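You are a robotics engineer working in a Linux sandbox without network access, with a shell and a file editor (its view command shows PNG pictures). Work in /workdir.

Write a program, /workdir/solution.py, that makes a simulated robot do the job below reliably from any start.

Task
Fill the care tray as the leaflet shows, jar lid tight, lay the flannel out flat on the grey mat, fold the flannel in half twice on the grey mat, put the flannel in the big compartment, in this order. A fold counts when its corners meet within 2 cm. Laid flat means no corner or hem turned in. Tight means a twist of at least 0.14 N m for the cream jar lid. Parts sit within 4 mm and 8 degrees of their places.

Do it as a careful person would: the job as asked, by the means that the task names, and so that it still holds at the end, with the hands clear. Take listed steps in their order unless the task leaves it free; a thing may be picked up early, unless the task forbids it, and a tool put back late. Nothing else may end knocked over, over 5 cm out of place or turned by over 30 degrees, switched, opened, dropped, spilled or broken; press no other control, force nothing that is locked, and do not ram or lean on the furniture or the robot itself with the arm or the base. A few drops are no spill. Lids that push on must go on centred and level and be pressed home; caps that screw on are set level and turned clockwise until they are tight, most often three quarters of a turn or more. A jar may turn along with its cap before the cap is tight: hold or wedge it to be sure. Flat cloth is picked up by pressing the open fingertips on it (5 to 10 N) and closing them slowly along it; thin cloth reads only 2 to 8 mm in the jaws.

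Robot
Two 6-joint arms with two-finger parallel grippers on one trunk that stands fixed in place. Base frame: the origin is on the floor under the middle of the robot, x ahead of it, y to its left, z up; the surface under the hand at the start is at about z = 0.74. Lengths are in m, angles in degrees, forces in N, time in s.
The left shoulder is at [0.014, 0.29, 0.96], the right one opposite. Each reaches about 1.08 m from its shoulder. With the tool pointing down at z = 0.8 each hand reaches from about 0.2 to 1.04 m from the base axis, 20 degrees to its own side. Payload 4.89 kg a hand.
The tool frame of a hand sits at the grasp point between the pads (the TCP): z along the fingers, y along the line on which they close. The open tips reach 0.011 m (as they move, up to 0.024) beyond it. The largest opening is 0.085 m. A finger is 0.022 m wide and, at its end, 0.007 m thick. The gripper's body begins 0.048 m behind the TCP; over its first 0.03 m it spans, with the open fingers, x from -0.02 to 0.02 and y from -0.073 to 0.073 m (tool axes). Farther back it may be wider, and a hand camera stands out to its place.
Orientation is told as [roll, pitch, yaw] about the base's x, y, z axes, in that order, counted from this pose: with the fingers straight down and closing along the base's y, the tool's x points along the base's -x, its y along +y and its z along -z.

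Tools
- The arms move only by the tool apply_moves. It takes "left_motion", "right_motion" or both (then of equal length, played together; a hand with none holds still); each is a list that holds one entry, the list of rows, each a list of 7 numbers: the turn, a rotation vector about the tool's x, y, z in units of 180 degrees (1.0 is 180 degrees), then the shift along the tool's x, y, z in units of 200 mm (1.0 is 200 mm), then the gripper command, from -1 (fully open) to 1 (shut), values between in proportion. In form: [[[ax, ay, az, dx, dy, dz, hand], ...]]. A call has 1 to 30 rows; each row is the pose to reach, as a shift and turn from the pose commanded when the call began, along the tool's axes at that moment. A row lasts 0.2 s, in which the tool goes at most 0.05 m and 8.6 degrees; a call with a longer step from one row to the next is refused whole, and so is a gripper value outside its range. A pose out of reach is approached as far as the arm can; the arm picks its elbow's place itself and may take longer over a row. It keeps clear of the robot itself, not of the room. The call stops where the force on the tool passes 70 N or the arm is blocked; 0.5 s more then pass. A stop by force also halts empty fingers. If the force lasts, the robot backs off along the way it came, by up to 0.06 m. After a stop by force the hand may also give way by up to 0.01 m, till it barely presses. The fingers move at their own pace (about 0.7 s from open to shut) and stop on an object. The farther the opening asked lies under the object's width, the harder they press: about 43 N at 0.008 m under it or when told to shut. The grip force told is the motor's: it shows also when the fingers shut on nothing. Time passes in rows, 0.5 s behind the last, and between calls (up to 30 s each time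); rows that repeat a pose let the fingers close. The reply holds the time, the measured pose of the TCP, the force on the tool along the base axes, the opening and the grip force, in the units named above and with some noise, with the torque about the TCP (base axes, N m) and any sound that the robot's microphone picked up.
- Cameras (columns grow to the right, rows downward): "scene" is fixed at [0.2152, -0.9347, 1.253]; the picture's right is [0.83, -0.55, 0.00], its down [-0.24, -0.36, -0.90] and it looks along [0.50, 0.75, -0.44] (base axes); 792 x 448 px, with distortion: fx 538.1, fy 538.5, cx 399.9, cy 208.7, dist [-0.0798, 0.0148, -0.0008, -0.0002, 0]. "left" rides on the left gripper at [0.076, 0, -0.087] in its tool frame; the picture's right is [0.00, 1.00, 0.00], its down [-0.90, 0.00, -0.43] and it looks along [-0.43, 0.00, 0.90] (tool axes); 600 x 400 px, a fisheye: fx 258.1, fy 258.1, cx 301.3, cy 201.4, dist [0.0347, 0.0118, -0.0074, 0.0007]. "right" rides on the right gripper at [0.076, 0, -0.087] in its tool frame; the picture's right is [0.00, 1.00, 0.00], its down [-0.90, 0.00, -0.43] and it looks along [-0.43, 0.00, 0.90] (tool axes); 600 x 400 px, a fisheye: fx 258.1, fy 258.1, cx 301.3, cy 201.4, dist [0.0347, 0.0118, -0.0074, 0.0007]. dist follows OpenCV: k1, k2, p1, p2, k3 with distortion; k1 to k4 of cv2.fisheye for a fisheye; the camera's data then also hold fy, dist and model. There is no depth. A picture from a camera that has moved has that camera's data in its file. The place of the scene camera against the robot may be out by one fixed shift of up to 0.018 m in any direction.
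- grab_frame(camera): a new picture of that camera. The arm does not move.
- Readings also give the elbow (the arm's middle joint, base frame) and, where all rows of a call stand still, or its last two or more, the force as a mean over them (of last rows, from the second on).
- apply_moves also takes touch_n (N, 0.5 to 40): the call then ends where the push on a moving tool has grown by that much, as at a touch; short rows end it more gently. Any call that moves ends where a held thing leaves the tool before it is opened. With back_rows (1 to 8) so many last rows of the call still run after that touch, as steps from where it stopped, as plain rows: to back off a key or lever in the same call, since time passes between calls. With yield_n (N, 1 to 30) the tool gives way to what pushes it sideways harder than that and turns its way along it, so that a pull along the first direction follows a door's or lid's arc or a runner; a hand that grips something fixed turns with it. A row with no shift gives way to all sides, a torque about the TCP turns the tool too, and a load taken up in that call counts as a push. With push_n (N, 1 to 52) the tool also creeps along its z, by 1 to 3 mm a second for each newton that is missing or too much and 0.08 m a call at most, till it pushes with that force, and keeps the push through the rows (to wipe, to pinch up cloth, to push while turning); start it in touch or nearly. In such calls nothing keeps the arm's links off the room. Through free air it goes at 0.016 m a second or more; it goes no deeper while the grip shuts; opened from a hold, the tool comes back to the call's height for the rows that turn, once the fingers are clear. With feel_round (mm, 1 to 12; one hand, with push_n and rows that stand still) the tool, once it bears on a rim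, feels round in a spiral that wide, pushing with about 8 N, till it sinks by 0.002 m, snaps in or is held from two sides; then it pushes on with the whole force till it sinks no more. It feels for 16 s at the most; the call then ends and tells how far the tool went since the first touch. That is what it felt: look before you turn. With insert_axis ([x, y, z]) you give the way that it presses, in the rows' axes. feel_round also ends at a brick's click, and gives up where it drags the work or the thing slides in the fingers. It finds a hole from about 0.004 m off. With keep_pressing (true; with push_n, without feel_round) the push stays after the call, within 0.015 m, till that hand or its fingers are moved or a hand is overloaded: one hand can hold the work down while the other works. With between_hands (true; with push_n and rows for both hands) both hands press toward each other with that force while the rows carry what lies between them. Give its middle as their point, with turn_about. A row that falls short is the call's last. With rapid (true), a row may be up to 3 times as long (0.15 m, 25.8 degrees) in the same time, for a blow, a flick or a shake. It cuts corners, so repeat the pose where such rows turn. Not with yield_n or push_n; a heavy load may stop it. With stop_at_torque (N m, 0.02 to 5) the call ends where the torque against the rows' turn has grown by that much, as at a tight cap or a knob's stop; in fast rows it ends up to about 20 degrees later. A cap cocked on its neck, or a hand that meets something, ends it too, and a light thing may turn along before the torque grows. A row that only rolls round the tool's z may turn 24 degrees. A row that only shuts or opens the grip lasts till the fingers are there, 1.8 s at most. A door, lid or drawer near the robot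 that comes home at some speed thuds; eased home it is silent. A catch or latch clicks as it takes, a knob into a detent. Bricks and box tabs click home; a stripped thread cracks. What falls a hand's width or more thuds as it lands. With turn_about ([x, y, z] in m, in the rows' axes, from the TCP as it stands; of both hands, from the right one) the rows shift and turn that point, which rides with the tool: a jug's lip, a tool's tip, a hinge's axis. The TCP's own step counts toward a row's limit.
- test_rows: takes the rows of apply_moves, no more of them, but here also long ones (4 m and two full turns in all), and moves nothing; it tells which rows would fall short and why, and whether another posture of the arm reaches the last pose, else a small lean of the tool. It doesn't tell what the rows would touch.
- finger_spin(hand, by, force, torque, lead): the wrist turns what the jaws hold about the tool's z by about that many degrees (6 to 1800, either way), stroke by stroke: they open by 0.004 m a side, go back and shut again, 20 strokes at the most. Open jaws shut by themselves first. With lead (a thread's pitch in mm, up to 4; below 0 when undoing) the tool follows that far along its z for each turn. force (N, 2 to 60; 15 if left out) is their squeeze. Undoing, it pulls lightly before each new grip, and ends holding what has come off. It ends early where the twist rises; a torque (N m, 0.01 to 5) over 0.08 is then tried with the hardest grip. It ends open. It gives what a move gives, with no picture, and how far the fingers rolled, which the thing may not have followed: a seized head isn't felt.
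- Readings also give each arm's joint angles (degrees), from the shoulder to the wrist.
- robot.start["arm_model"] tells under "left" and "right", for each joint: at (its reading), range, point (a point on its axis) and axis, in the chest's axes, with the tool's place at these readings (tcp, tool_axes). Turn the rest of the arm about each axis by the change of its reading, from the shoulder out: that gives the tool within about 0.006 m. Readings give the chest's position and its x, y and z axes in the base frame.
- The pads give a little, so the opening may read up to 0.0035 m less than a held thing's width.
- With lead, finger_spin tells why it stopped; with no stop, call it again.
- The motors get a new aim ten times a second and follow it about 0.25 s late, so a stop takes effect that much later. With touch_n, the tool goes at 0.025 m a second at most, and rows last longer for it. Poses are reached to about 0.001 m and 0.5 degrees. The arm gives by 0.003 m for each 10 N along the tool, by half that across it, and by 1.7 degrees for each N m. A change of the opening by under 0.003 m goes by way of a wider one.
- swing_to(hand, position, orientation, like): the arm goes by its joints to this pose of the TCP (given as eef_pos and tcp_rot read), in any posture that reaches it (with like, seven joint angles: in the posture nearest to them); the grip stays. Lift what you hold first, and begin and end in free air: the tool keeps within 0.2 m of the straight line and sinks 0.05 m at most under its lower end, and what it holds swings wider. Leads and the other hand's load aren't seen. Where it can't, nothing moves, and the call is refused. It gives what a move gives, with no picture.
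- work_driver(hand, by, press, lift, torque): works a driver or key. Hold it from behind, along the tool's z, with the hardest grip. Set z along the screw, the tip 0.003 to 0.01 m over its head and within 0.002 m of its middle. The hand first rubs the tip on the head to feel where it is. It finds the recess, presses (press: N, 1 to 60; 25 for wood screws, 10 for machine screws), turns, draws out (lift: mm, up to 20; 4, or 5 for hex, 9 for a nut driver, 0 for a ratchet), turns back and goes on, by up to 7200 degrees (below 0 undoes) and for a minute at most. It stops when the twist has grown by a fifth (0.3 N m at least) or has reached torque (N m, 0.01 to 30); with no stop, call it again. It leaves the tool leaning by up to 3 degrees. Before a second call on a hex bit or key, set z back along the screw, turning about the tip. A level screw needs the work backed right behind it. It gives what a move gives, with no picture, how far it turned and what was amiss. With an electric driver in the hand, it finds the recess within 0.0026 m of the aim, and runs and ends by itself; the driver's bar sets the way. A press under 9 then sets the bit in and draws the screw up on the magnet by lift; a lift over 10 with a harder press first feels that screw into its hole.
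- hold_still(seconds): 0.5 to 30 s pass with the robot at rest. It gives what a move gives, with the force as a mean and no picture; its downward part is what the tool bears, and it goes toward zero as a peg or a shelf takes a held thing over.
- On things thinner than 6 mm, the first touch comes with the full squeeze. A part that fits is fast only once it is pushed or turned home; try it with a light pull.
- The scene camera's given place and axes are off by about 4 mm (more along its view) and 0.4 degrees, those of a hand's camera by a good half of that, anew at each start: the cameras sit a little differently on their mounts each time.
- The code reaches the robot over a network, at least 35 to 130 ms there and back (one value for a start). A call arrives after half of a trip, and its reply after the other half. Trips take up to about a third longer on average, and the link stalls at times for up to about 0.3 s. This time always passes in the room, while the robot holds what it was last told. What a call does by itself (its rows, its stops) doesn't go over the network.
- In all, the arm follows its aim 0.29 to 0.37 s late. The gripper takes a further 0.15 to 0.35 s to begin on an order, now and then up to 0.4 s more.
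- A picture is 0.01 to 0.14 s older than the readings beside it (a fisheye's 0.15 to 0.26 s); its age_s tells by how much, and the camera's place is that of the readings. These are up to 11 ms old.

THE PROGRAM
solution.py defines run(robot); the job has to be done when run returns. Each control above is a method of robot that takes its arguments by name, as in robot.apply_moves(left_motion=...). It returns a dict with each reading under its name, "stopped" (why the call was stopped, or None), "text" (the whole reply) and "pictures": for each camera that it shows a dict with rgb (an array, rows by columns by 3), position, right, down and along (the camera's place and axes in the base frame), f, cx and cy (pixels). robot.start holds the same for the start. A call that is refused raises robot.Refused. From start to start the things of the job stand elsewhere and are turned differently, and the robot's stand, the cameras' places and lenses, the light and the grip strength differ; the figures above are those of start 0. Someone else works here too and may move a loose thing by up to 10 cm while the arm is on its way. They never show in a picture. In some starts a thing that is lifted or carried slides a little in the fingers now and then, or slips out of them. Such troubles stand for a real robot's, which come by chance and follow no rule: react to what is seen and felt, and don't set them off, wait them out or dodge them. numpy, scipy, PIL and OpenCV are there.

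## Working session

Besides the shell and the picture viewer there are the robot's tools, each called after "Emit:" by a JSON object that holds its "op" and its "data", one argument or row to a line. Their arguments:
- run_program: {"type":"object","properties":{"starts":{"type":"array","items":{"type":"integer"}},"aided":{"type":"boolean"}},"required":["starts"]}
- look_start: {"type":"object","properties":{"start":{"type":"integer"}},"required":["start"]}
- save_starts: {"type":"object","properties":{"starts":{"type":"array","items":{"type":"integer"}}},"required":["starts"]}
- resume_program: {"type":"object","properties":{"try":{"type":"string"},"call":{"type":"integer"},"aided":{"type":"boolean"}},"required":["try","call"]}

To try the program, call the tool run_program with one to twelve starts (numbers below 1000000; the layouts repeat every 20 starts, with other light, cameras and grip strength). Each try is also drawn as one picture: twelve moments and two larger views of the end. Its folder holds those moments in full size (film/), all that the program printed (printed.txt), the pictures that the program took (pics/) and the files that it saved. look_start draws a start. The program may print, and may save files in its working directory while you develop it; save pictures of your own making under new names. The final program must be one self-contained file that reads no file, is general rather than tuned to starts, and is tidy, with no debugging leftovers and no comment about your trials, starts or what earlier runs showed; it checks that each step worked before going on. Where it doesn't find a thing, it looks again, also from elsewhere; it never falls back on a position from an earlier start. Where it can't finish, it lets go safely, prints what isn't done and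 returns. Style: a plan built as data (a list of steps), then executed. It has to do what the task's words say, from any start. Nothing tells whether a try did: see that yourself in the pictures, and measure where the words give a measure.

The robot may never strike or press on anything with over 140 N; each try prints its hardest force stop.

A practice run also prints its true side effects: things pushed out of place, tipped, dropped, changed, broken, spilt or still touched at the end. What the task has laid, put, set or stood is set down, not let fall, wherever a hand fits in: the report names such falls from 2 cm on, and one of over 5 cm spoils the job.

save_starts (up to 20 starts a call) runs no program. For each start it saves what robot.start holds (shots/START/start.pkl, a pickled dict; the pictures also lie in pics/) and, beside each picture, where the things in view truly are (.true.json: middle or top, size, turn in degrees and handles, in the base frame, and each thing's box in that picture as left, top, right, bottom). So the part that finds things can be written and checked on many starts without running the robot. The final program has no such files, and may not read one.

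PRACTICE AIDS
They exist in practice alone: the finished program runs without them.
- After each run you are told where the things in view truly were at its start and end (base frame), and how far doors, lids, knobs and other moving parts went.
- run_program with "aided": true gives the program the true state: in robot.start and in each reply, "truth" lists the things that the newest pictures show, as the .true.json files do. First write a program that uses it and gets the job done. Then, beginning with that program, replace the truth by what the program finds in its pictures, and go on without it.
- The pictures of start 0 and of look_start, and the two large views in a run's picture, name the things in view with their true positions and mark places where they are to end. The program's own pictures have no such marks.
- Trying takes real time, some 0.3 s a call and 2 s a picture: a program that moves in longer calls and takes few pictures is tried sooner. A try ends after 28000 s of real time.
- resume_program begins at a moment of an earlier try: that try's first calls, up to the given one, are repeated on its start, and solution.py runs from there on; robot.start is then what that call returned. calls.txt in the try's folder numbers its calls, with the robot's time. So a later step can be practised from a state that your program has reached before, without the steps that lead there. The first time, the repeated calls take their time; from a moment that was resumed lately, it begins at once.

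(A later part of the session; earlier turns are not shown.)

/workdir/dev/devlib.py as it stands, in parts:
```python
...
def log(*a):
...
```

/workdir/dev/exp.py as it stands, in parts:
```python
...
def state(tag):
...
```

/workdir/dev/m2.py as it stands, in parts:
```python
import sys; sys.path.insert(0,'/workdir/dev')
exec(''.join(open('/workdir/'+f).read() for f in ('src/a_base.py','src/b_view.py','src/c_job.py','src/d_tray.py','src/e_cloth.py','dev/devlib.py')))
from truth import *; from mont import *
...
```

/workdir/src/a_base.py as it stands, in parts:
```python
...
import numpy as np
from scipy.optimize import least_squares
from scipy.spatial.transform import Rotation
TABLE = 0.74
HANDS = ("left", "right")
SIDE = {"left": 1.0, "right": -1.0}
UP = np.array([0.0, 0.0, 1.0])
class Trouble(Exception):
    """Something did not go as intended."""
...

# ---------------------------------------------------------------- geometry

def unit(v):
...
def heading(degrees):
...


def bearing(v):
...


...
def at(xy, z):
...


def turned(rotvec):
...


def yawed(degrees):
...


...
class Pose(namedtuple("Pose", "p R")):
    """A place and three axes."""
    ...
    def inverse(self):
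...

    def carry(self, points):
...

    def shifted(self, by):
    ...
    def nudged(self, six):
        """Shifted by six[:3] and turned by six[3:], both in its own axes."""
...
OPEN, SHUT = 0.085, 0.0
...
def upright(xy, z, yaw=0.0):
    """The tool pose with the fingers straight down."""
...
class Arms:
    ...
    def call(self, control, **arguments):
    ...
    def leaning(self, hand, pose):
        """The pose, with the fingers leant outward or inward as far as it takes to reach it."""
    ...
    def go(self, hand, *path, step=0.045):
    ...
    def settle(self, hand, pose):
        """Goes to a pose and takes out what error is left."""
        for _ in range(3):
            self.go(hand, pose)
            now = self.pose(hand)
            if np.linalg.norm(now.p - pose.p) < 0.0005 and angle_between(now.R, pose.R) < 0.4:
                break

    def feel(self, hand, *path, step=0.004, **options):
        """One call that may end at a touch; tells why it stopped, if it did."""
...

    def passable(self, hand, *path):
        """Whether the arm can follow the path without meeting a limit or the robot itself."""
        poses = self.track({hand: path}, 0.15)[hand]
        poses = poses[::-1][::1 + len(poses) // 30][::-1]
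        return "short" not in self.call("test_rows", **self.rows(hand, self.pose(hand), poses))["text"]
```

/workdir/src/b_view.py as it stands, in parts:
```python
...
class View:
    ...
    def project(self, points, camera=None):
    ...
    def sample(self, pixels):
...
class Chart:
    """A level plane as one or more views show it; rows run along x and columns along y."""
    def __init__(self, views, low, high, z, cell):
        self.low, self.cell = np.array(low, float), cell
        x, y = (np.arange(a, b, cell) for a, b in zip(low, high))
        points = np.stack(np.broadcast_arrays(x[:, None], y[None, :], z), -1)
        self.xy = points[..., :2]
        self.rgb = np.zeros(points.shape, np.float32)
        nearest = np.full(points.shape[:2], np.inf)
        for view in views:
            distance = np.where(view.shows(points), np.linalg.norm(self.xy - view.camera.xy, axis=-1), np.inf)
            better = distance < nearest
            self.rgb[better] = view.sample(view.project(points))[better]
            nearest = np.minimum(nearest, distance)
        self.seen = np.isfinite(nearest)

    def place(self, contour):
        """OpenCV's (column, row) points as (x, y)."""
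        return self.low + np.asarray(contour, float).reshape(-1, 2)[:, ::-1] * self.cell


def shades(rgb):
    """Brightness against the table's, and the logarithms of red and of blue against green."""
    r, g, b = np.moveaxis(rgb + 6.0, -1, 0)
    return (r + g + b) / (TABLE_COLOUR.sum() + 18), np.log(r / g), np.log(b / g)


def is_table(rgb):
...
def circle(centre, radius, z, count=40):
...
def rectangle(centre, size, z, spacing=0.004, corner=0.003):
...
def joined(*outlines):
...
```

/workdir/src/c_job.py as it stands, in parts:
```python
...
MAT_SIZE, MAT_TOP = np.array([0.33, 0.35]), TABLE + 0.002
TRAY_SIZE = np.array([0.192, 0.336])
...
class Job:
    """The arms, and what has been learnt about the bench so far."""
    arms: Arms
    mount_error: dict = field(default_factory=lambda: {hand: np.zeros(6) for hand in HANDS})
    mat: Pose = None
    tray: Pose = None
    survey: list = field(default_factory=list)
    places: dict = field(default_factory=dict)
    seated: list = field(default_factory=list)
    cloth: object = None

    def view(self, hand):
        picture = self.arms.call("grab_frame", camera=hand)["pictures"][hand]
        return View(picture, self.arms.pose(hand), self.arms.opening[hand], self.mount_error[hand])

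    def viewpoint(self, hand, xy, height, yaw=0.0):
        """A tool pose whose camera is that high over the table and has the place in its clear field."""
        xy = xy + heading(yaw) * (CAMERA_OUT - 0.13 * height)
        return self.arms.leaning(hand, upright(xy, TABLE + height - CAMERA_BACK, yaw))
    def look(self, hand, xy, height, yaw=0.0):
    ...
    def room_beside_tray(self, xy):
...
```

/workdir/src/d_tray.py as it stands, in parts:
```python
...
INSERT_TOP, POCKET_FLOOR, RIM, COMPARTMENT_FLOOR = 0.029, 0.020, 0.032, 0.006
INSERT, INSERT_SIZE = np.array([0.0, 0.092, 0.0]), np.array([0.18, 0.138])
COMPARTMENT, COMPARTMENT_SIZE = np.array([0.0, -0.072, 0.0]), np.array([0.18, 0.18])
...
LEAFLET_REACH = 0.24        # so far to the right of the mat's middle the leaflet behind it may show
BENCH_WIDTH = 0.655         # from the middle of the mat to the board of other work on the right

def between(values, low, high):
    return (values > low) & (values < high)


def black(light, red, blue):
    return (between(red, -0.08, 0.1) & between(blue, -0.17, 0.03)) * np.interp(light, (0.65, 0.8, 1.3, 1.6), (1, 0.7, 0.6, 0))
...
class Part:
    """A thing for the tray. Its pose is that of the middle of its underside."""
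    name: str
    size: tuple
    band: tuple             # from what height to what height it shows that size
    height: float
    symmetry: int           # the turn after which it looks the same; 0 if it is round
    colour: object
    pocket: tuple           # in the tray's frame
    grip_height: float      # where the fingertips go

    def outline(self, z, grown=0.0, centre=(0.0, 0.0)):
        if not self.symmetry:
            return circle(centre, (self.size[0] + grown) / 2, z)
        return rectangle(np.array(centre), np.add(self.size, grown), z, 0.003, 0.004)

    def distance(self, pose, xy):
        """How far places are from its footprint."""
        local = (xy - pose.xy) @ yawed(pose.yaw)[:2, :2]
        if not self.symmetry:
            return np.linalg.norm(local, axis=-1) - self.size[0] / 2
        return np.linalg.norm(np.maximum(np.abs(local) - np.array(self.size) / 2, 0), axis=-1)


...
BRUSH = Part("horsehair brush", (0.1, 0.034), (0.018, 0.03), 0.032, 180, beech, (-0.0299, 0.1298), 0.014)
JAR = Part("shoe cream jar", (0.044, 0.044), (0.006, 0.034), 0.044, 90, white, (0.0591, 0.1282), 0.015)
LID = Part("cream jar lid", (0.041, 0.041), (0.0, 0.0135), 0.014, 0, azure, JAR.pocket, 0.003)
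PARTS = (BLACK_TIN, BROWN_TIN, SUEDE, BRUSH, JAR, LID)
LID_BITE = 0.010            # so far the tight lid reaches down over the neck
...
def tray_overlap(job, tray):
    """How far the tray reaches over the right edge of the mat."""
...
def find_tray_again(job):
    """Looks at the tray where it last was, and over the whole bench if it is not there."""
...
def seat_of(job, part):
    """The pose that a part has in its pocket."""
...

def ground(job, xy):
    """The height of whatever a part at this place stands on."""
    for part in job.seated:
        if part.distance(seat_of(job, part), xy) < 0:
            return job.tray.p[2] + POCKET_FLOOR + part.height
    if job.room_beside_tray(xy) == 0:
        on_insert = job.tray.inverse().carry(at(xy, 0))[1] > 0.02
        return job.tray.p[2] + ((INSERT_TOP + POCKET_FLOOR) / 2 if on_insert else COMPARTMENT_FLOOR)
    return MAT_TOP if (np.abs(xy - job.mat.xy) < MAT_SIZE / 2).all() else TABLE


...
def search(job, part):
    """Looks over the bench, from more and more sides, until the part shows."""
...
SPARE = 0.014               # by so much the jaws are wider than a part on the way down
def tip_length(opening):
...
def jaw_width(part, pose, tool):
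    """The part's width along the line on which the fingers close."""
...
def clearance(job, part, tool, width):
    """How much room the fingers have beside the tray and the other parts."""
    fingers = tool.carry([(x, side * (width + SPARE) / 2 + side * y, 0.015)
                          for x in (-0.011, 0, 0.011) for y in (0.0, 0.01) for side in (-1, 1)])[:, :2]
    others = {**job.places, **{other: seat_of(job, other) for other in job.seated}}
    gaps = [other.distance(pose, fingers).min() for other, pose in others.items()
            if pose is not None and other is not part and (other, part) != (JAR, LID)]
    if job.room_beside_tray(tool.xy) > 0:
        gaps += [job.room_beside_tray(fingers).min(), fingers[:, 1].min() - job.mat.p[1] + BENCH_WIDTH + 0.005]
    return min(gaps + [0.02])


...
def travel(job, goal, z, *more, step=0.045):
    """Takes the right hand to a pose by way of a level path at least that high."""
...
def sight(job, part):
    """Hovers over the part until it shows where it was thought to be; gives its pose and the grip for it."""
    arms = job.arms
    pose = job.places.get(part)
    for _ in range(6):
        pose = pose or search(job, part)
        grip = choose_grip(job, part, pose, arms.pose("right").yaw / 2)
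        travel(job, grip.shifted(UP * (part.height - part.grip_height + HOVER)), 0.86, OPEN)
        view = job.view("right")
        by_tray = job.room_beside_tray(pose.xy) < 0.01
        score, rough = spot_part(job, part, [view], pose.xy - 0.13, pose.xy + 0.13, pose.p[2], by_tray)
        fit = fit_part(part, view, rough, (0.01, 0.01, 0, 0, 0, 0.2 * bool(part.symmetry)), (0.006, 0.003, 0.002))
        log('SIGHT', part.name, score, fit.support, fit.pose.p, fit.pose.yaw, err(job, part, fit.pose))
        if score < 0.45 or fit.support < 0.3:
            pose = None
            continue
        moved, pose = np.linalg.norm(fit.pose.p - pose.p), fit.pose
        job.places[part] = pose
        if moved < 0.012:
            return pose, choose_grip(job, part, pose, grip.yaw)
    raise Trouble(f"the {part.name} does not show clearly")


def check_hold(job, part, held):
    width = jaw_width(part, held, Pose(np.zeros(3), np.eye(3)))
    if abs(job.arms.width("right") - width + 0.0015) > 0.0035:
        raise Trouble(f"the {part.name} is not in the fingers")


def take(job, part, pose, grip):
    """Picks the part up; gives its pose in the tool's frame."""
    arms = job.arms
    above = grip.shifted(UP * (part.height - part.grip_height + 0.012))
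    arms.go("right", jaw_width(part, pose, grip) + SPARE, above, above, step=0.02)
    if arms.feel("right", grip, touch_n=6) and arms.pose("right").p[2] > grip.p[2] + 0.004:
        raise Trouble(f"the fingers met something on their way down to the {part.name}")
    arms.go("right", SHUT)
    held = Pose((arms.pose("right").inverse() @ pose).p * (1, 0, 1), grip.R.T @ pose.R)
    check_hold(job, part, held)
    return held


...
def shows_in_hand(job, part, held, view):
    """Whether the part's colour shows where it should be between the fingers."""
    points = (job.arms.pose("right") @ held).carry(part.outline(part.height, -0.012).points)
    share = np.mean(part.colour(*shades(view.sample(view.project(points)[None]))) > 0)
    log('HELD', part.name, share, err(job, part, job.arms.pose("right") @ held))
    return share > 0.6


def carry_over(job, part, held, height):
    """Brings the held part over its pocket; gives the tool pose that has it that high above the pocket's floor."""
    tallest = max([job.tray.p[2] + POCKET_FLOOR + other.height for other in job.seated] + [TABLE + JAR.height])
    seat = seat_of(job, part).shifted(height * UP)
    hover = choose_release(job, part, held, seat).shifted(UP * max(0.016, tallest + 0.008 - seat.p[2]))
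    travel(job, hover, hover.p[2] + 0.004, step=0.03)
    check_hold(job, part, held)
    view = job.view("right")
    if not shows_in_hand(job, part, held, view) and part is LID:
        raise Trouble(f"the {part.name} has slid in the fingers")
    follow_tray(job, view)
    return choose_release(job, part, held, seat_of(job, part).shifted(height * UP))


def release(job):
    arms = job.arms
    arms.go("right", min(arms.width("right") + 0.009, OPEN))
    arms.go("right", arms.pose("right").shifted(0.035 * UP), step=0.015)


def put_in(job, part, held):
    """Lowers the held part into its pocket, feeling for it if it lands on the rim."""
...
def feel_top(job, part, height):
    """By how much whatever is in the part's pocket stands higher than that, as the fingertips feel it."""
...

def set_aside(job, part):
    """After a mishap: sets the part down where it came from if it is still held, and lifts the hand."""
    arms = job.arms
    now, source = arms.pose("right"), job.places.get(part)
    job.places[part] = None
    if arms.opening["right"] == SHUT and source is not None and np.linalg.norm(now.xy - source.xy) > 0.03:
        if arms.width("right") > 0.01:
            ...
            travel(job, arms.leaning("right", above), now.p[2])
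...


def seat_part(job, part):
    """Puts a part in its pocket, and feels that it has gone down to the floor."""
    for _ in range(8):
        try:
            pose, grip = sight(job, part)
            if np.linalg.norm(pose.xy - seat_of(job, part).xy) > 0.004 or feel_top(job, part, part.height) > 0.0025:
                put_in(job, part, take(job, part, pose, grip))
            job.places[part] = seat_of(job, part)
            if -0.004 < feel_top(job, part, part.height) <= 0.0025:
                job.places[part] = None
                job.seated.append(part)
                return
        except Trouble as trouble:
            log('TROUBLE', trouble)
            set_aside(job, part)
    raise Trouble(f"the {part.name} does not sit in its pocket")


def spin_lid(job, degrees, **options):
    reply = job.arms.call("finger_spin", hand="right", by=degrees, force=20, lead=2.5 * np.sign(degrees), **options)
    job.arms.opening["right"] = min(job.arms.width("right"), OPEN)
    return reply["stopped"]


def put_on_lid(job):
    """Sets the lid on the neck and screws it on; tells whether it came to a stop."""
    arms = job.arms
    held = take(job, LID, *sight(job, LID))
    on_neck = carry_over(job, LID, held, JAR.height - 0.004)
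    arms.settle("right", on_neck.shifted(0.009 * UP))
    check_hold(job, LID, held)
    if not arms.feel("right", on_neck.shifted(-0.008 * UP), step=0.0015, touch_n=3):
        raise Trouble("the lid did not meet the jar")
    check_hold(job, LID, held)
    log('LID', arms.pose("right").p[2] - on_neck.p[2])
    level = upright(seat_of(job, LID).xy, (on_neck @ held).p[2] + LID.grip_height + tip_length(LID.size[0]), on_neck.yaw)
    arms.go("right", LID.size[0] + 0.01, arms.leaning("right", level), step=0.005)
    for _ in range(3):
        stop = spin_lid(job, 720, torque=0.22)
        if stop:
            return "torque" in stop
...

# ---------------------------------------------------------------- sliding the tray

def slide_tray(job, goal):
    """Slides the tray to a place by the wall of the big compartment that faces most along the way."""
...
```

View /workdir/view/a.png

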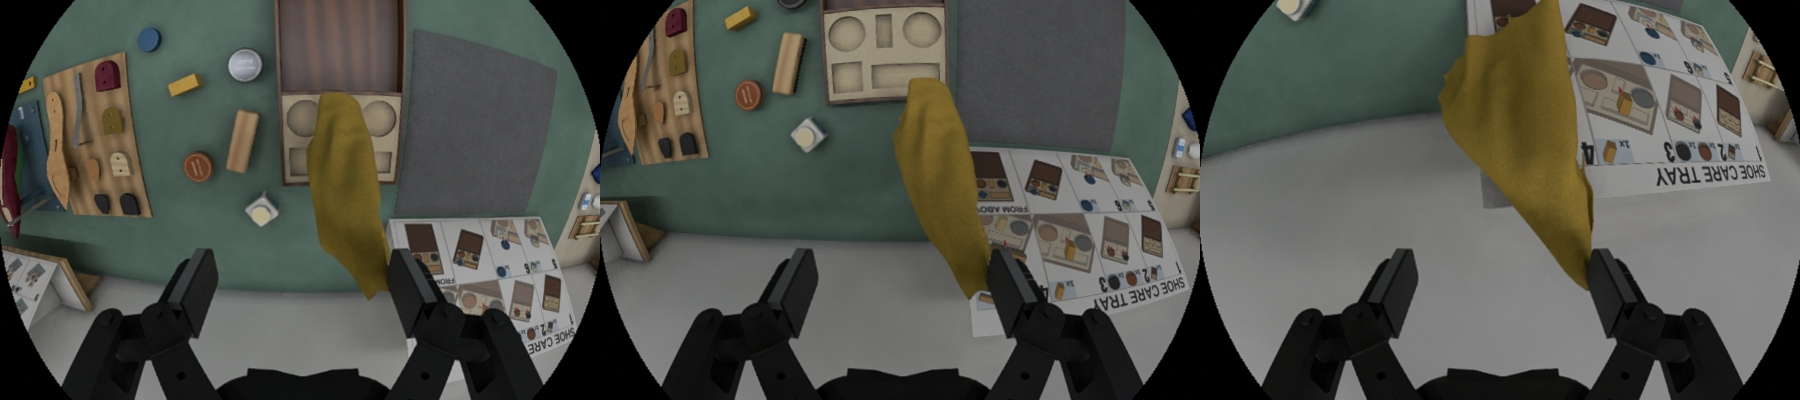

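```bash
cd /workdir && mkdir -p dev/old054 && cp src/*.py dev/devlib.py dev/old054/
python3 - <<'E'
import re
def sub(path, old, new, count=1):
    s = open(path).read(); assert old in s, (path, old); open(path, 'w').write(s.replace(old, new) if count == 0 else s.replace(old, new, count))
sub('src/a_base.py', 'from scipy.optimize import least_squares', 'from scipy.ndimage import gaussian_filter\nfrom scipy.optimize import differential_evolution, least_squares')
sub('src/a_base.py', 'SIDE = {"left": 1.0, "right": -1.0}', 'OTHER = {"left": "right", "right": "left"}\nSIDE = {"left": 1.0, "right": -1.0}')
sub('src/a_base.py', '''# ---------------------------------------------------------------- geometry
''', '''class Untidy(Trouble):
    """A step was carried out, but its result is not as neat as it should be."""


# ---------------------------------------------------------------- geometry

def between(values, low, high):
    return (values > low) & (values < high)

''')
s = open('src/a_base.py').read()
i = s.index('    def passable(self'); s = s[:i].rstrip() + '\n\n\n'; open('src/a_base.py', 'w').write(s)
sub('src/b_view.py', 'self.low, self.cell = np.array(low, float), cell', 'self.low, self.z, self.cell = np.array(low, float), z, cell')
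sub('src/b_view.py', '''[:, ::-1] * self.cell
''', '''[:, ::-1] * self.cell

    def behind(self, view, points):
        """The cells that the hull of these points hides from a view's camera."""
        eye = view.camera.p
        flat = eye[:2] + (points[:, :2] - eye[:2]) * (self.z - eye[2]) / (points[:, 2:] - eye[2])
        hull = cv2.convexHull(np.int32(16 * (flat - self.low)[:, ::-1] / self.cell))
        return cv2.fillConvexPoly(np.zeros(self.seen.shape, np.uint8), hull, 1, shift=4) > 0
''')
sub('src/c_job.py', '''    places: dict = field(default_factory=dict)
    seated: list = field(default_factory=list)
    cloth: object = None
''', '''    places: dict = field(default_factory=dict)      # where the loose parts are thought to be
    looks: dict = field(default_factory=dict)       # a close view of each part, with its pose in that view
    seated: list = field(default_factory=list)
    gripping: bool = False                          # whether the right hand has been shut on a part
    cloth: object = None                            # the flannel as it was last seen
    folds: int = 0
    lengthwise: float = 0.0                         # the bearing of the first fold, toward the loose corners
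''')
d = 'src/d_tray.py'
s = open(d).read()
s = re.sub(r'(?m)^ *log\(.*\n', '', s)
open(d, 'w').write(s)
sub(d, '''def between(values, low, high):
    return (values > low) & (values < high)


''', '')
sub(d, '''    grip_height: float      # where the fingertips go
''', '''    grip_height: float      # where the fingertips go
    squeeze: float = OPEN   # how far under its width the jaws are sent

    @property
    def solid(self):
        """Points that span it, about its middle."""
        top = circle((0.0, 0.0), min(self.size) / 2 - 0.004, self.height)
        return joined(self.outline(0.0), self.outline(self.band[1]), top).points - UP * self.height / 2
''')
sub(d, 'azure, JAR.pocket, 0.003)', 'azure, JAR.pocket, 0.003, 0.0045)')
sub(d, '''def ground(job, xy):''', '''def neighbours(job, part):
    """The other parts, each with its pose."""
    poses = {**job.places, **{other: seat_of(job, other) for other in job.seated}}
    return {other: pose for other, pose in poses.items() if pose is not None and other is not part}


def ground(job, xy):''')
sub(d, '''    others = {**job.places, **{other: seat_of(job, other) for other in job.seated}}
    gaps = [other.distance(pose, fingers).min() for other, pose in others.items()
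            if pose is not None and other is not part and (other, part) != (JAR, LID)]
''', '''    gaps = [other.distance(pose, fingers).min() for other, pose in neighbours(job, part).items()
            if (other, part) != (JAR, LID)]
''')
sub(d, '''        if moved < 0.012:
''', '''        if moved < 0.012:
            job.looks.setdefault(part, (view, pose))
''')
sub(d, '''def check_hold(job, part, held):
    width = jaw_width(part, held, Pose(np.zeros(3), np.eye(3)))
    if abs(job.arms.width("right") - width + 0.0015) > 0.0035:
''', '''def close_on(job, part, width):
    job.gripping = True
    job.arms.go("right", max(width - part.squeeze, SHUT))


def holding_part(job):
    return job.gripping and job.arms.width("right") > job.arms.opening["right"] + 0.002


def check_hold(job, part, held):
    width = jaw_width(part, held, Pose(np.zeros(3), np.eye(3)))
    if not holding_part(job) or abs(job.arms.width("right") - width + 0.0015) > 0.0035:
''')
sub(d, '''    arms.go("right", SHUT)
    held = Pose''', '''    close_on(job, part, jaw_width(part, pose, grip))
    held = Pose''')
sub(d, '''    share = np.mean(part.colour(*shades(view.sample(view.project(points)[None]))) > 0)
    return share > 0.6
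''', '''    return np.mean(part.colour(*shades(view.sample(view.project(points)[None]))) > 0) > 0.6
''')
sub(d, '    if not shows_in_hand(job, part, held, view) and part is LID:', '    if part is LID and not shows_in_hand(job, part, held, view):')
sub(d, '''def release(job):
    arms = job.arms
''', '''def release(job):
    arms = job.arms
    job.gripping = False
''')
s = open(d).read()
i, j = s.index('def set_aside(job, part):'), s.index('# ---------------------------------------------------------------- sliding the tray')
s = s[:i] + '''def seat_part(job, part):
    """Puts a part in its pocket, and feels that it has gone down to the floor."""
    pose, grip = sight(job, part)
    if np.linalg.norm(pose.xy - seat_of(job, part).xy) > 0.004 or feel_top(job, part, part.height) > 0.0025:
        put_in(job, part, take(job, part, pose, grip))
    job.places[part] = seat_of(job, part)
    if not -0.004 < feel_top(job, part, part.height) <= 0.0025:
        raise Trouble(f"the {part.name} does not sit in its pocket")
    job.seated.append(part)


def spin_lid(job, degrees, **options):
    reply = job.arms.call("finger_spin", hand="right", by=degrees, force=20, lead=2.5 if degrees > 0 else -2.5, **options)
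    job.arms.opening["right"] = min(job.arms.width("right"), OPEN)
    return reply["stopped"]


def put_on_lid(job):
    """Sets the lid on the neck and screws it on; tells whether it came to a stop."""
    arms = job.arms
    held = take(job, LID, *sight(job, LID))
    on_neck = carry_over(job, LID, held, JAR.height - 0.004)
    arms.settle("right", on_neck.shifted(0.009 * UP))
    check_hold(job, LID, held)
    if not arms.feel("right", on_neck.shifted(-0.008 * UP), step=0.0015, touch_n=3):
        raise Trouble("the lid did not meet the jar")
    check_hold(job, LID, held)
    tips = (on_neck @ held).p[2] + LID.grip_height
    level = upright(seat_of(job, LID).xy, tips + tip_length(LID.size[0]), on_neck.yaw)
    arms.go("right", LID.size[0] + 0.01, arms.leaning("right", level), step=0.005)
    for _ in range(3):
        stop = spin_lid(job, 720, torque=0.22)
        if stop:
            return "torque" in stop
    return False


def screw_lid(job, lid):
    """Screws the lid tight, and feels that it is down; one that stopped short of that is undone again."""
    arms = job.arms
    stopped = put_on_lid(job)
    grip = arms.pose("right")
    job.places[lid] = seat_of(job, lid)
    release(job)
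    find_tray_again(job)
    excess = feel_top(job, lid, JAR.height + lid.height - LID_BITE)
    if stopped and abs(excess) <= 0.0025:
        job.seated.append(lid)
        return
    if excess > -0.004:
        grip = Pose(at(seat_of(job, lid).xy, grip.p[2]), grip.R)
        travel(job, grip.shifted(0.03 * UP), 0, lid.size[0] + SPARE, grip, step=0.01)
        spin_lid(job, -720)
        close_on(job, lid, lid.size[0])
        arms.go("right", arms.pose("right").shifted(0.02 * UP), step=0.005)
    raise Trouble("the lid did not go on")


''' + s[j:].rstrip() + '\n\n\n'
s = s.replace('''    for _ in range(3):
        if tray_overlap(job, job.tray) < 0.005:
            return
        slide_tray(job, job.tray.xy - (0, tray_overlap(job, job.tray) + 0.015))
    raise Trouble("the care tray still stands on the grey mat")''', '''    if tray_overlap(job, job.tray) > 0.005:
        slide_tray(job, job.tray.xy - (0, tray_overlap(job, job.tray) + 0.015))
    if tray_overlap(job, job.tray) > 0.005:
        raise Trouble("the care tray still stands on the grey mat")''')
open(d, 'w').write(s)
E
cat > src/d_tray_fallen.py <<'E'
# ---------------------------------------------------------------- a part that has slipped or fallen

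FREE_SPOT = np.array([-0.225, 0.06])        # from the mat's middle to the free bench in front of it
SHADE_BINS = (16, 36, 40)


def shade_bins(chart):
    light, red, blue = shades(cv2.GaussianBlur(chart.rgb, (0, 0), 0.7))
    scaled = (np.log(light) + 2.2) / 0.2, (red + 0.6) / 0.04, (blue + 1.4) / 0.05
    return np.ravel_multi_index([each.astype(int) for each in scaled], SHADE_BINS, mode="clip")


def frequency(bins):
    """How common each shade is among these."""
    counts = np.bincount(bins, minlength=np.prod(SHADE_BINS)).reshape(SHADE_BINS) / max(len(bins), 1)
    return gaussian_filter(counts, 0.8).ravel() + 1e-4


def standing(part, pose):
    """The points that span an upright part."""
    return pose.carry(part.solid + UP * part.height / 2)


def own_shades(job, part):
    view, pose = job.looks[part]
    chart = Chart([view], pose.xy - 0.07, pose.xy + 0.07, pose.p[2] + part.height, 0.001)
    inside = cv2.erode(chart.behind(view, standing(part, pose)).astype(np.uint8), np.ones((3, 3))) > 0
    return frequency(shade_bins(chart)[inside & chart.seen])


def evidence(job, part, view, xy):
    """A chart round a place, and for each cell how much more it looks like the part than like what ought to be there."""
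    chart = Chart([view], xy - 0.14, xy + 0.14, TABLE + INSERT_TOP, 0.0015)
    tray = joined(*(rectangle(np.zeros(2), TRAY_SIZE + 0.003, z, 1, 0) for z in (0, RIM)))
    things = [job.mat.carry(rectangle(np.zeros(2), MAT_SIZE + 0.006, 0, 1, 0).points), job.tray.carry(tray.points),
              job.tray.carry(rectangle(INSERT[:2], INSERT_SIZE, INSERT_TOP, 1, 0).points),
              *(standing(other, pose) for other, pose in neighbours(job, part).items())]
    expected = np.zeros(chart.seen.shape, int)
    for number, points in enumerate(things, 1):
        expected[chart.behind(view, points)] = number
    bins, own, odds = shade_bins(chart), own_shades(job, part), np.zeros(chart.seen.shape)
    for number in np.unique(expected):
        here = (expected == number) & chart.seen
        odds[here] = np.log(own / frequency(bins[here]))[bins[here]]
    ahead, aside = np.moveaxis(chart.xy - job.mat.xy, -1, 0)
    bench = (aside > 0.01 - BENCH_WIDTH) & ((ahead < MAT_SIZE[0] / 2) | (aside < -LEAFLET_REACH))
    strange = bench & (expected == 0) & chart.seen & ~is_table(chart.rgb) & (shades(chart.rgb)[0] > 0.4)
    return chart, np.clip(np.where(strange, np.maximum(odds, 0.7), odds), -1.5, 1.5)


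def fit_solid(job, part, views, xy):
    """The pose about its middle, turned in any way, that best explains the views; and the mean evidence for it."""
    charts, odds = zip(*(evidence(job, part, view, xy) for view in views))
    blurred = gaussian_filter(sum(odds), 0.25 * np.mean(part.size) / charts[0].cell)
    peak = charts[0].xy[np.unravel_index(blurred.argmax(), blurred.shape)]
    solid = part.solid
    floors = (TABLE, MAT_TOP if job.room_beside_tray(peak) > 0.03 else TABLE + POCKET_FLOOR + JAR.height)

    def pose_of(state):
        axes = turned(state[3:])
        return Pose(state[:3] - UP * (solid @ axes[2]).min(), axes)

    def covered(state):
        points = pose_of(state).carry(solid)
        return np.concatenate([each[chart.behind(view, points)] for view, chart, each in zip(views, charts, odds)])

    bounds = [*zip(peak - 0.025, peak + 0.025), floors, *[(-np.pi, np.pi)] * 3]
    best = differential_evolution(lambda state: -covered(state).sum(), bounds, maxiter=120, popsize=12,
                                  tol=0.002, seed=0, polish=False).x
    pose = pose_of(best)
    return pose.nudged((0, 0, 0, np.pi * (part is not JAR and pose.R[2, 2] < 0), 0, 0)), covered(best).mean()


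def lying(job, part):
    """Looks from three sides at where the part should be; gives its pose about its middle, and the views."""
    xy = job.places[part].xy
    for _ in range(3):
        views = [job.look("right", xy - 0.06 * heading(yaw), 0.21, yaw) for yaw in (-95, 0, 95)]
        pose, strength = fit_solid(job, part, views, xy)
        if strength > 0.45 and np.linalg.norm(pose.xy - xy) < 0.06:
            return pose, views
        xy = pose.xy if strength > 0.45 else search(job, part).xy
    raise Trouble(f"the {part.name} does not show clearly")


def quarter_turns(job, part, pose, views):
    """How many quarter turns a part that lies on the bench is from standing upright."""
    if abs(pose.R[2, 2]) < 0.7:
        return 1
    return 2 * (pose.R[2, 2] < 0)


def skyline(job, part, xy):
    """How high the tray and the other parts stand at these places."""
    local = (xy - job.tray.xy) @ job.tray.R[:2, :2]
    areas = [(np.abs(local - middle[:2]) < size / 2).all(1)
             for middle, size in ((COMPARTMENT, COMPARTMENT_SIZE), (INSERT, INSERT_SIZE), (np.zeros(2), TRAY_SIZE))]
    height = job.tray.p[2] + np.select(areas, (COMPARTMENT_FLOOR, INSERT_TOP, RIM), 0.002)
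    for other, pose in neighbours(job, part).items():
        height = np.maximum(height, (other.distance(pose, xy) < 0.002) * (pose.p[2] + other.height))
    return height


def grip_as_it_lies(job, part, pose):
    """The tool pose that best takes the part by two sides, clear of what stands round it; and its width there."""
    def option(yaw):
        along, closing = heading(yaw), heading(yaw + 90)
        width = np.ptp(pose.carry(part.solid)[:, :2] @ closing)
        own = np.abs(closing @ pose.R[:2])
        skew = np.arccos(min(own[:2].max() if part.symmetry else np.hypot(*own[:2]), 1))
        fingers = np.array([pose.xy + x * along + side * (width / 2 + y) * closing
                            for x in (-0.011, 0, 0.011) for y in (0.003, 0.01, 0.017) for side in (-1, 1)])
        tips = max(pose.p[2] - 0.005, skyline(job, part, fingers).max() + 0.001)
        cost = skew / 0.15 + tips / 0.004 + width / 0.03 + abs(yaw) / 180 + 100 * (width > OPEN - 0.01)
        return cost, yaw, tips, width

    _, yaw, tips, width = min(map(option, range(-135, 136, 5)))
    axes = job.arms.leaning("right", upright(pose.xy, tips + 0.06, yaw)).R
    return Pose(at(pose.xy, tips) - tip_length(width) * axes[:, 2], axes), width


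def set_down(job):
    """Sets what the fingers hold down on the free bench, with their line toward the shoulder."""
    arms, spot = job.arms, job.mat.xy + FREE_SPOT
    now = arms.pose("right")
    axes = yawed(bearing(spot - arms.shoulder["right"][:2]) - 90 - now.yaw) @ now.R
    travel(job, Pose(at(spot, 0.83), axes), 0.87, step=0.03)
    arms.feel("right", arms.pose("right").shifted(-0.075 * UP), touch_n=3)


def roll_over(job, part, pose, width, way):
    """Turns the part between the fingers by most of a quarter turn about their line, and lets it settle."""
    arms = job.arms
    level = upright(pose.xy, 0, arms.pose("right").yaw).R
    first, last = (-35, 45)[::way]

    def pitch(degrees):
        return turned(level[:, 1] * np.radians(degrees))

    def resting(axes):
        return Pose(at(pose.xy, TABLE - (part.solid @ axes[2]).min()), axes)

    def round_it(degrees):
        axes = pitch(degrees) @ level
        tips = resting(pose.R).p + 0.004 * axes[:, 2]
        tips[2] = max(tips[2], TABLE + 0.002 + 0.011 * abs(axes[2, 0]))
        return Pose(tips - tip_length(width) * axes[:, 2], axes)

    arms.go("right", min(width + 0.01, OPEN), round_it(0), round_it(first), step=0.01)
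    close_on(job, part, width)
    held = resting(pose.R).inverse() @ arms.pose("right")
    arms.go("right", *((resting(pitch(turn) @ pose.R) @ held).shifted(0.015 * UP) for turn in np.linspace(0, last - first, 4)),
            step=0.01)
    arms.feel("right", arms.pose("right").shifted(-0.025 * UP), step=0.002, touch_n=3)
    return resting(pitch(90 * way) @ pose.R)


def fetch(job, part, pose, turns):
    """Takes the part as it lies to the free bench, and turns it over there by so many quarter turns."""
    arms = job.arms
    grip, width = grip_as_it_lies(job, part, pose)
    travel(job, grip.shifted(0.04 * UP), 0.88, min(width + SPARE + 0.004, OPEN))
    arms.feel("right", grip, touch_n=4)
    close_on(job, part, width)
    if not holding_part(job):
        close_on(job, part, SHUT)
    if not holding_part(job):
        raise Trouble(f"the {part.name} is not in the fingers")
    held, width = arms.pose("right").inverse() @ pose, arms.width("right")
    set_down(job)
    pose = arms.pose("right") @ Pose(held.p * (1, 0, 1), held.R)
    way = 1 if np.cross(arms.pose("right").R[:, 1], pose.R[:, 2])[2] > 0 else -1
    for _ in range(turns):
        pose = roll_over(job, part, pose, width, way)
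    job.places[part] = Pose(at(pose.xy, TABLE), yawed(pose.yaw))
    release(job)


def free_fingers(job, part):
    """After a mishap: sets the part down if it is still held, and lifts the hand."""
    if holding_part(job):
        set_down(job)
    if job.gripping:
        xy = job.arms.pose("right").xy
        job.places[part] = Pose(at(xy, ground(job, xy)), np.eye(3))
    release(job)


def stand_up(job, part):
    """Finds the part again, however it lies, and sees that it stands upright on the bench or at its place."""
    find_tray_again(job)
    if part not in job.looks or job.places[part] is None:
        return
    for _ in range(4):
        pose, views = lying(job, part)
        on_bench = job.room_beside_tray(pose.xy) > 0 and pose.carry(part.solid)[:, 2].min() < MAT_TOP + 0.003
        turns = quarter_turns(job, part, pose, views) if on_bench else 0
        job.places[part] = Pose(at(pose.xy, ground(job, pose.xy)), yawed(pose.yaw))
        at_its_place = np.linalg.norm(pose.xy - seat_of(job, part).xy) < 0.004
        if not turns and pose.R[2, 2] > 0.94 and (on_bench or at_its_place):
            return
        fetch(job, part, pose, turns * (part is not BRUSH))
    raise Trouble(f"the {part.name} does not stand upright")


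E
ls src; cat src/*.py > /tmp/x.py; grep -n "^# -----" /tmp/x.py
```

```text
a_base.py
b_view.py
c_job.py
d_tray.py
d_tray_fallen.py
e_cloth.py
30:# ---------------------------------------------------------------- geometry
112:# ---------------------------------------------------------------- the arms
231:# ---------------------------------------------------------------- pictures
346:# ---------------------------------------------------------------- fitting outlines to edges
441:# ---------------------------------------------------------------- the job's state
498:# ---------------------------------------------------------------- the mat
533:# ---------------------------------------------------------------- the tray and its parts
716:# ---------------------------------------------------------------- finding the parts
775:# ---------------------------------------------------------------- moving the parts
1006:# ---------------------------------------------------------------- sliding the tray
1037:# ---------------------------------------------------------------- a part that has slipped or fallen
1242:# ---------------------------------------------------------------- seeing the flannel
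1376:# ---------------------------------------------------------------- holding the flannel
1596:# ---------------------------------------------------------------- laying the flannel flat
1772:# ---------------------------------------------------------------- folding the flannel
```

```bash
cd /workdir && cat dev/story.py | head -20; python3 - <<'E'
import glob,re
for r in ('053','054'):
  for d in sorted(glob.glob(f'/workdir/runs/{r}_start*')):
    t=0; out=[]
    for l in open(d+'/log.txt'):
        m=re.match(r'#\d+ \w+ t=(\d+)',l)
        if m: t=int(m.group(1))
        w=l.split()
        if not w: continue
        if w[0]=='SHOW' and w[2] not in('fold1','fold2','stowed') and not w[2].startswith('under'):
            out.append((w[2] if w[2][0] in 'fFi' and w[2]!='inf' else '')+'('+w[3][1:]+')'+('@%d'%t if w[2]=='FLAT' else ''))
            if w[2]=='FLAT': break
        if w[0]=='SPREAD': out.append('N' if w[1]=='True' else 'R')
        if w[0]=='AGAIN' and "'" in l: out.append('!')
        if w[0]=='MISSED': out.append('X')
    print(d[14:].replace('_start',':'),' '.join(out)[:330], '' if 'FLAT' in out[-1] else 'end@%d'%t)
E
```

```text
import sys,re,glob
for d in sorted(glob.glob(f'/workdir/runs/{sys.argv[1]}_start*')):
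    out=[]
    for l in open(d+'/log.txt'):
        w=l.split()
        if not w: continue
        if w[0]=='SHOW':
            if w[2] in('FLAT','fold1','fold2','stowed'): out.append('['+' '.join(w[2:w.index('FL')] if 'FL' in w else w[2:])+']')
            else: out.append(w[3][1:].lstrip('0')+'('+w[2]+')')
        elif w[0]=='SPREAD': out[-1]+=('N' if w[1]=='True' else 'R')+('+' if float(w[2])>0 else '-')+('T' if len(w)>4 and float(w[4]) else '')+('F' if len(w)>5 and w[5]=='True' else '')
        elif w[0]=='MISSED': out[-1]+='x'+('slip' if 'left the tool' in l or 'slipped' in l else 'short' if 'short' in l else '' if 'not caught' in l else l[7:30])
        elif w[0]=='BLOCKED': out[-1]+='!slip' if 'left the tool' in l else '!force' if '70 N' in l else '!short' if 'fell short' in l else '!'+l[8:40]
        elif w[0] in('TROUBLE','CYCLE'): out.append('\n    '+l.strip()[:60])
        elif w[0]=='AGAIN' and "'" in l: out.append('again:'+''.join(x[0] for x in eval(l[6:])))
        elif w[0]=='HANG': out.append('w%.1f,%.1f'%(float(w[1])*1e3,float(w[2])*1e3))
        elif w[0]=='LOC': out.append(l[10:].strip().replace(' ',''))
    print(d[-2:],' '.join(out))
053:80 (0.25) (0.38) R (0.59) N iron1,3,2,4k-10(1.03) iron0,3,0,2k5(1.05) FLAT(1.05)@205 
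053:82 (0.23) (0.44) R (0.38) R (0.92) N iron1,4,10,6k-8(1.00) iron0,1,3,2k5(1.04) FLAT(1.05)@259 
053:85 (0.35) (0.49) R (0.60) N iron2,2,5,12k-18(1.03) iron0,3,3,12rk4(1.04) iron1,3,3,7k4(1.03) FLAT(1.04)@278 
053:86 (0.34) (0.41) R (0.76) N iron1,4,3,12k-7(1.04) iron0,2,2,12rk0(1.05) FLAT(1.04)@217 
053:88 (0.27) (0.37) R (0.76) R (0.97) N iron2,0,5,2k-11(1.01) iron2,5,0,1k10(0.99) iron3,13r,0,0k-1(1.02) iron1,11,2,1k1(1.01) iron0,9,0,2k1(1.02) (1.03) N iron1,4,1,3k8(1.04) iron2,0,3,1k-5(1.05) FLAT(1.06)@454 
053:89 (0.27) (0.37) R (0.99) N iron2,4,3,6k-2(1.04) FLAT(1.05)@206 
053:91 (0.25) (0.31) R (0.42) R (1.02) N iron10,0,2,0k5(1.03) iron10r,1,0,1k-3(1.04) iron12,0,0,1k-7(1.04) (1.04) N iron11,2,0,1k0(1.04) iron7,2,1,1k0(1.04) iron9r,1,0,1k-3(1.04) iron10,3,1,1k-7(1.04) (1.04) N end@522
053:92 (0.26) (0.36) R (0.51) R (0.88) N iron15,8,3,11k5(0.99) iron14r,5,6,1k-6(0.99) iron8,6,0,0k-1(1.01) (1.01) N iron5,4,1,2k-10(1.02) iron0,6,1,1k9(1.03) FLAT(1.04)@404 
053:93 (0.25) (0.43) R (0.95) N iron2,4,1,9k-10(1.03) iron1,2,3,9rk4(1.04) iron0,1,0,10k1(1.05) (1.05) N iron1,3,0,11k0(1.05) iron2,1,3,11rk1(1.05) iron1,0,2,9k3(1.05) (1.05) N end@441
053:95 (0.28) (0.48) ! R (0.91) N (1.00) N (0.95) N (0.95) X (0.35) R (0.48) R (0.47) ! X (0.46) R (0.97) N end@466
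053:96 (0.26) (0.34) R (0.81) N iron2,4,3,3k-12(1.03) FLAT(1.05)@185 
053:98 (0.26) (0.30) (0.49) ! X (0.48) R (0.98) N iron4,4,4,3k4(1.03) iron1,2,3,0k-7(1.02) FLAT(1.03)@273 
054:100 (0.25) (0.38) R (0.67) N (0.92) N iron12,5b,3,8bk-3(1.03) iron5,5b,1,10bk5(1.04) flip(1.04) ! R (0.93) N iron2,5,6,0k8(1.02) iron2,0,3,2k-6(1.04) FLAT(1.05)@388 
054:101 (0.26) (0.41) ! R end@431
054:103 (0.26) (0.51) R (0.89) N iron4,6,19,3k17(1.00) (0.93) N flip(0.95) ! R (0.79) N iron3,3,2,3k5(1.03) FLAT(1.05)@339 
054:104 (0.32) R (0.91) N iron4,3,1,2k10(1.04) iron4,1,3,0k-6(1.05) FLAT(1.06)@178 
054:106 (0.34) (0.46) R (0.85) N iron5,1,12,2k8(1.02) FLAT(1.05)@187 
054:107 (0.26) (0.32) R (0.44) R (0.69) N iron2,2,5,0k-5(1.03) FLAT(1.05)@238 
054:109 (0.27) (0.32) R (0.65) N (0.91) N flip(0.92) R (0.83) ! N iron10b,1,13,0k-20(0.98) iron8b,1,8b,2k2(1.04) flip(1.04) R (0.93) N iron1,4,0,9k-1(1.03) FLAT(1.04)@437 
054:111 (0.25) (0.29) (0.45) (0.38) R (0.86) N iron1,5,2,21bk-4(1.02) FLAT(1.04)@275 
054:113 (0.25) (0.37) R (0.88) N (0.94) X (0.58) (0.54) R (0.70) R (0.72) N iron19,5,0,6k13(1.00) iron1,1,1,0k-10(1.02) iron4,1,1,0k9(1.04) FLAT(1.04)@420 
054:115 (0.28) (0.35) R (0.57) (0.42) R (0.49) R (0.87) N iron3,14b,5,1k-10(1.04) FLAT(1.05)@299 
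054:116 (0.26) (0.39) ! R (0.79) R (0.76) (0.45) R (0.86) N iron4,4,6,3k-8(1.03) FLAT(1.05)@332 
054:118 (0.27) (0.36) R (0.63) R (0.76) N (0.92) N flip(0.94) R (0.83) N iron10b,4,10,2k-4(1.02) iron6b,2,0,1k0(1.05) flip(1.05) ! R (0.95) N end@435
```

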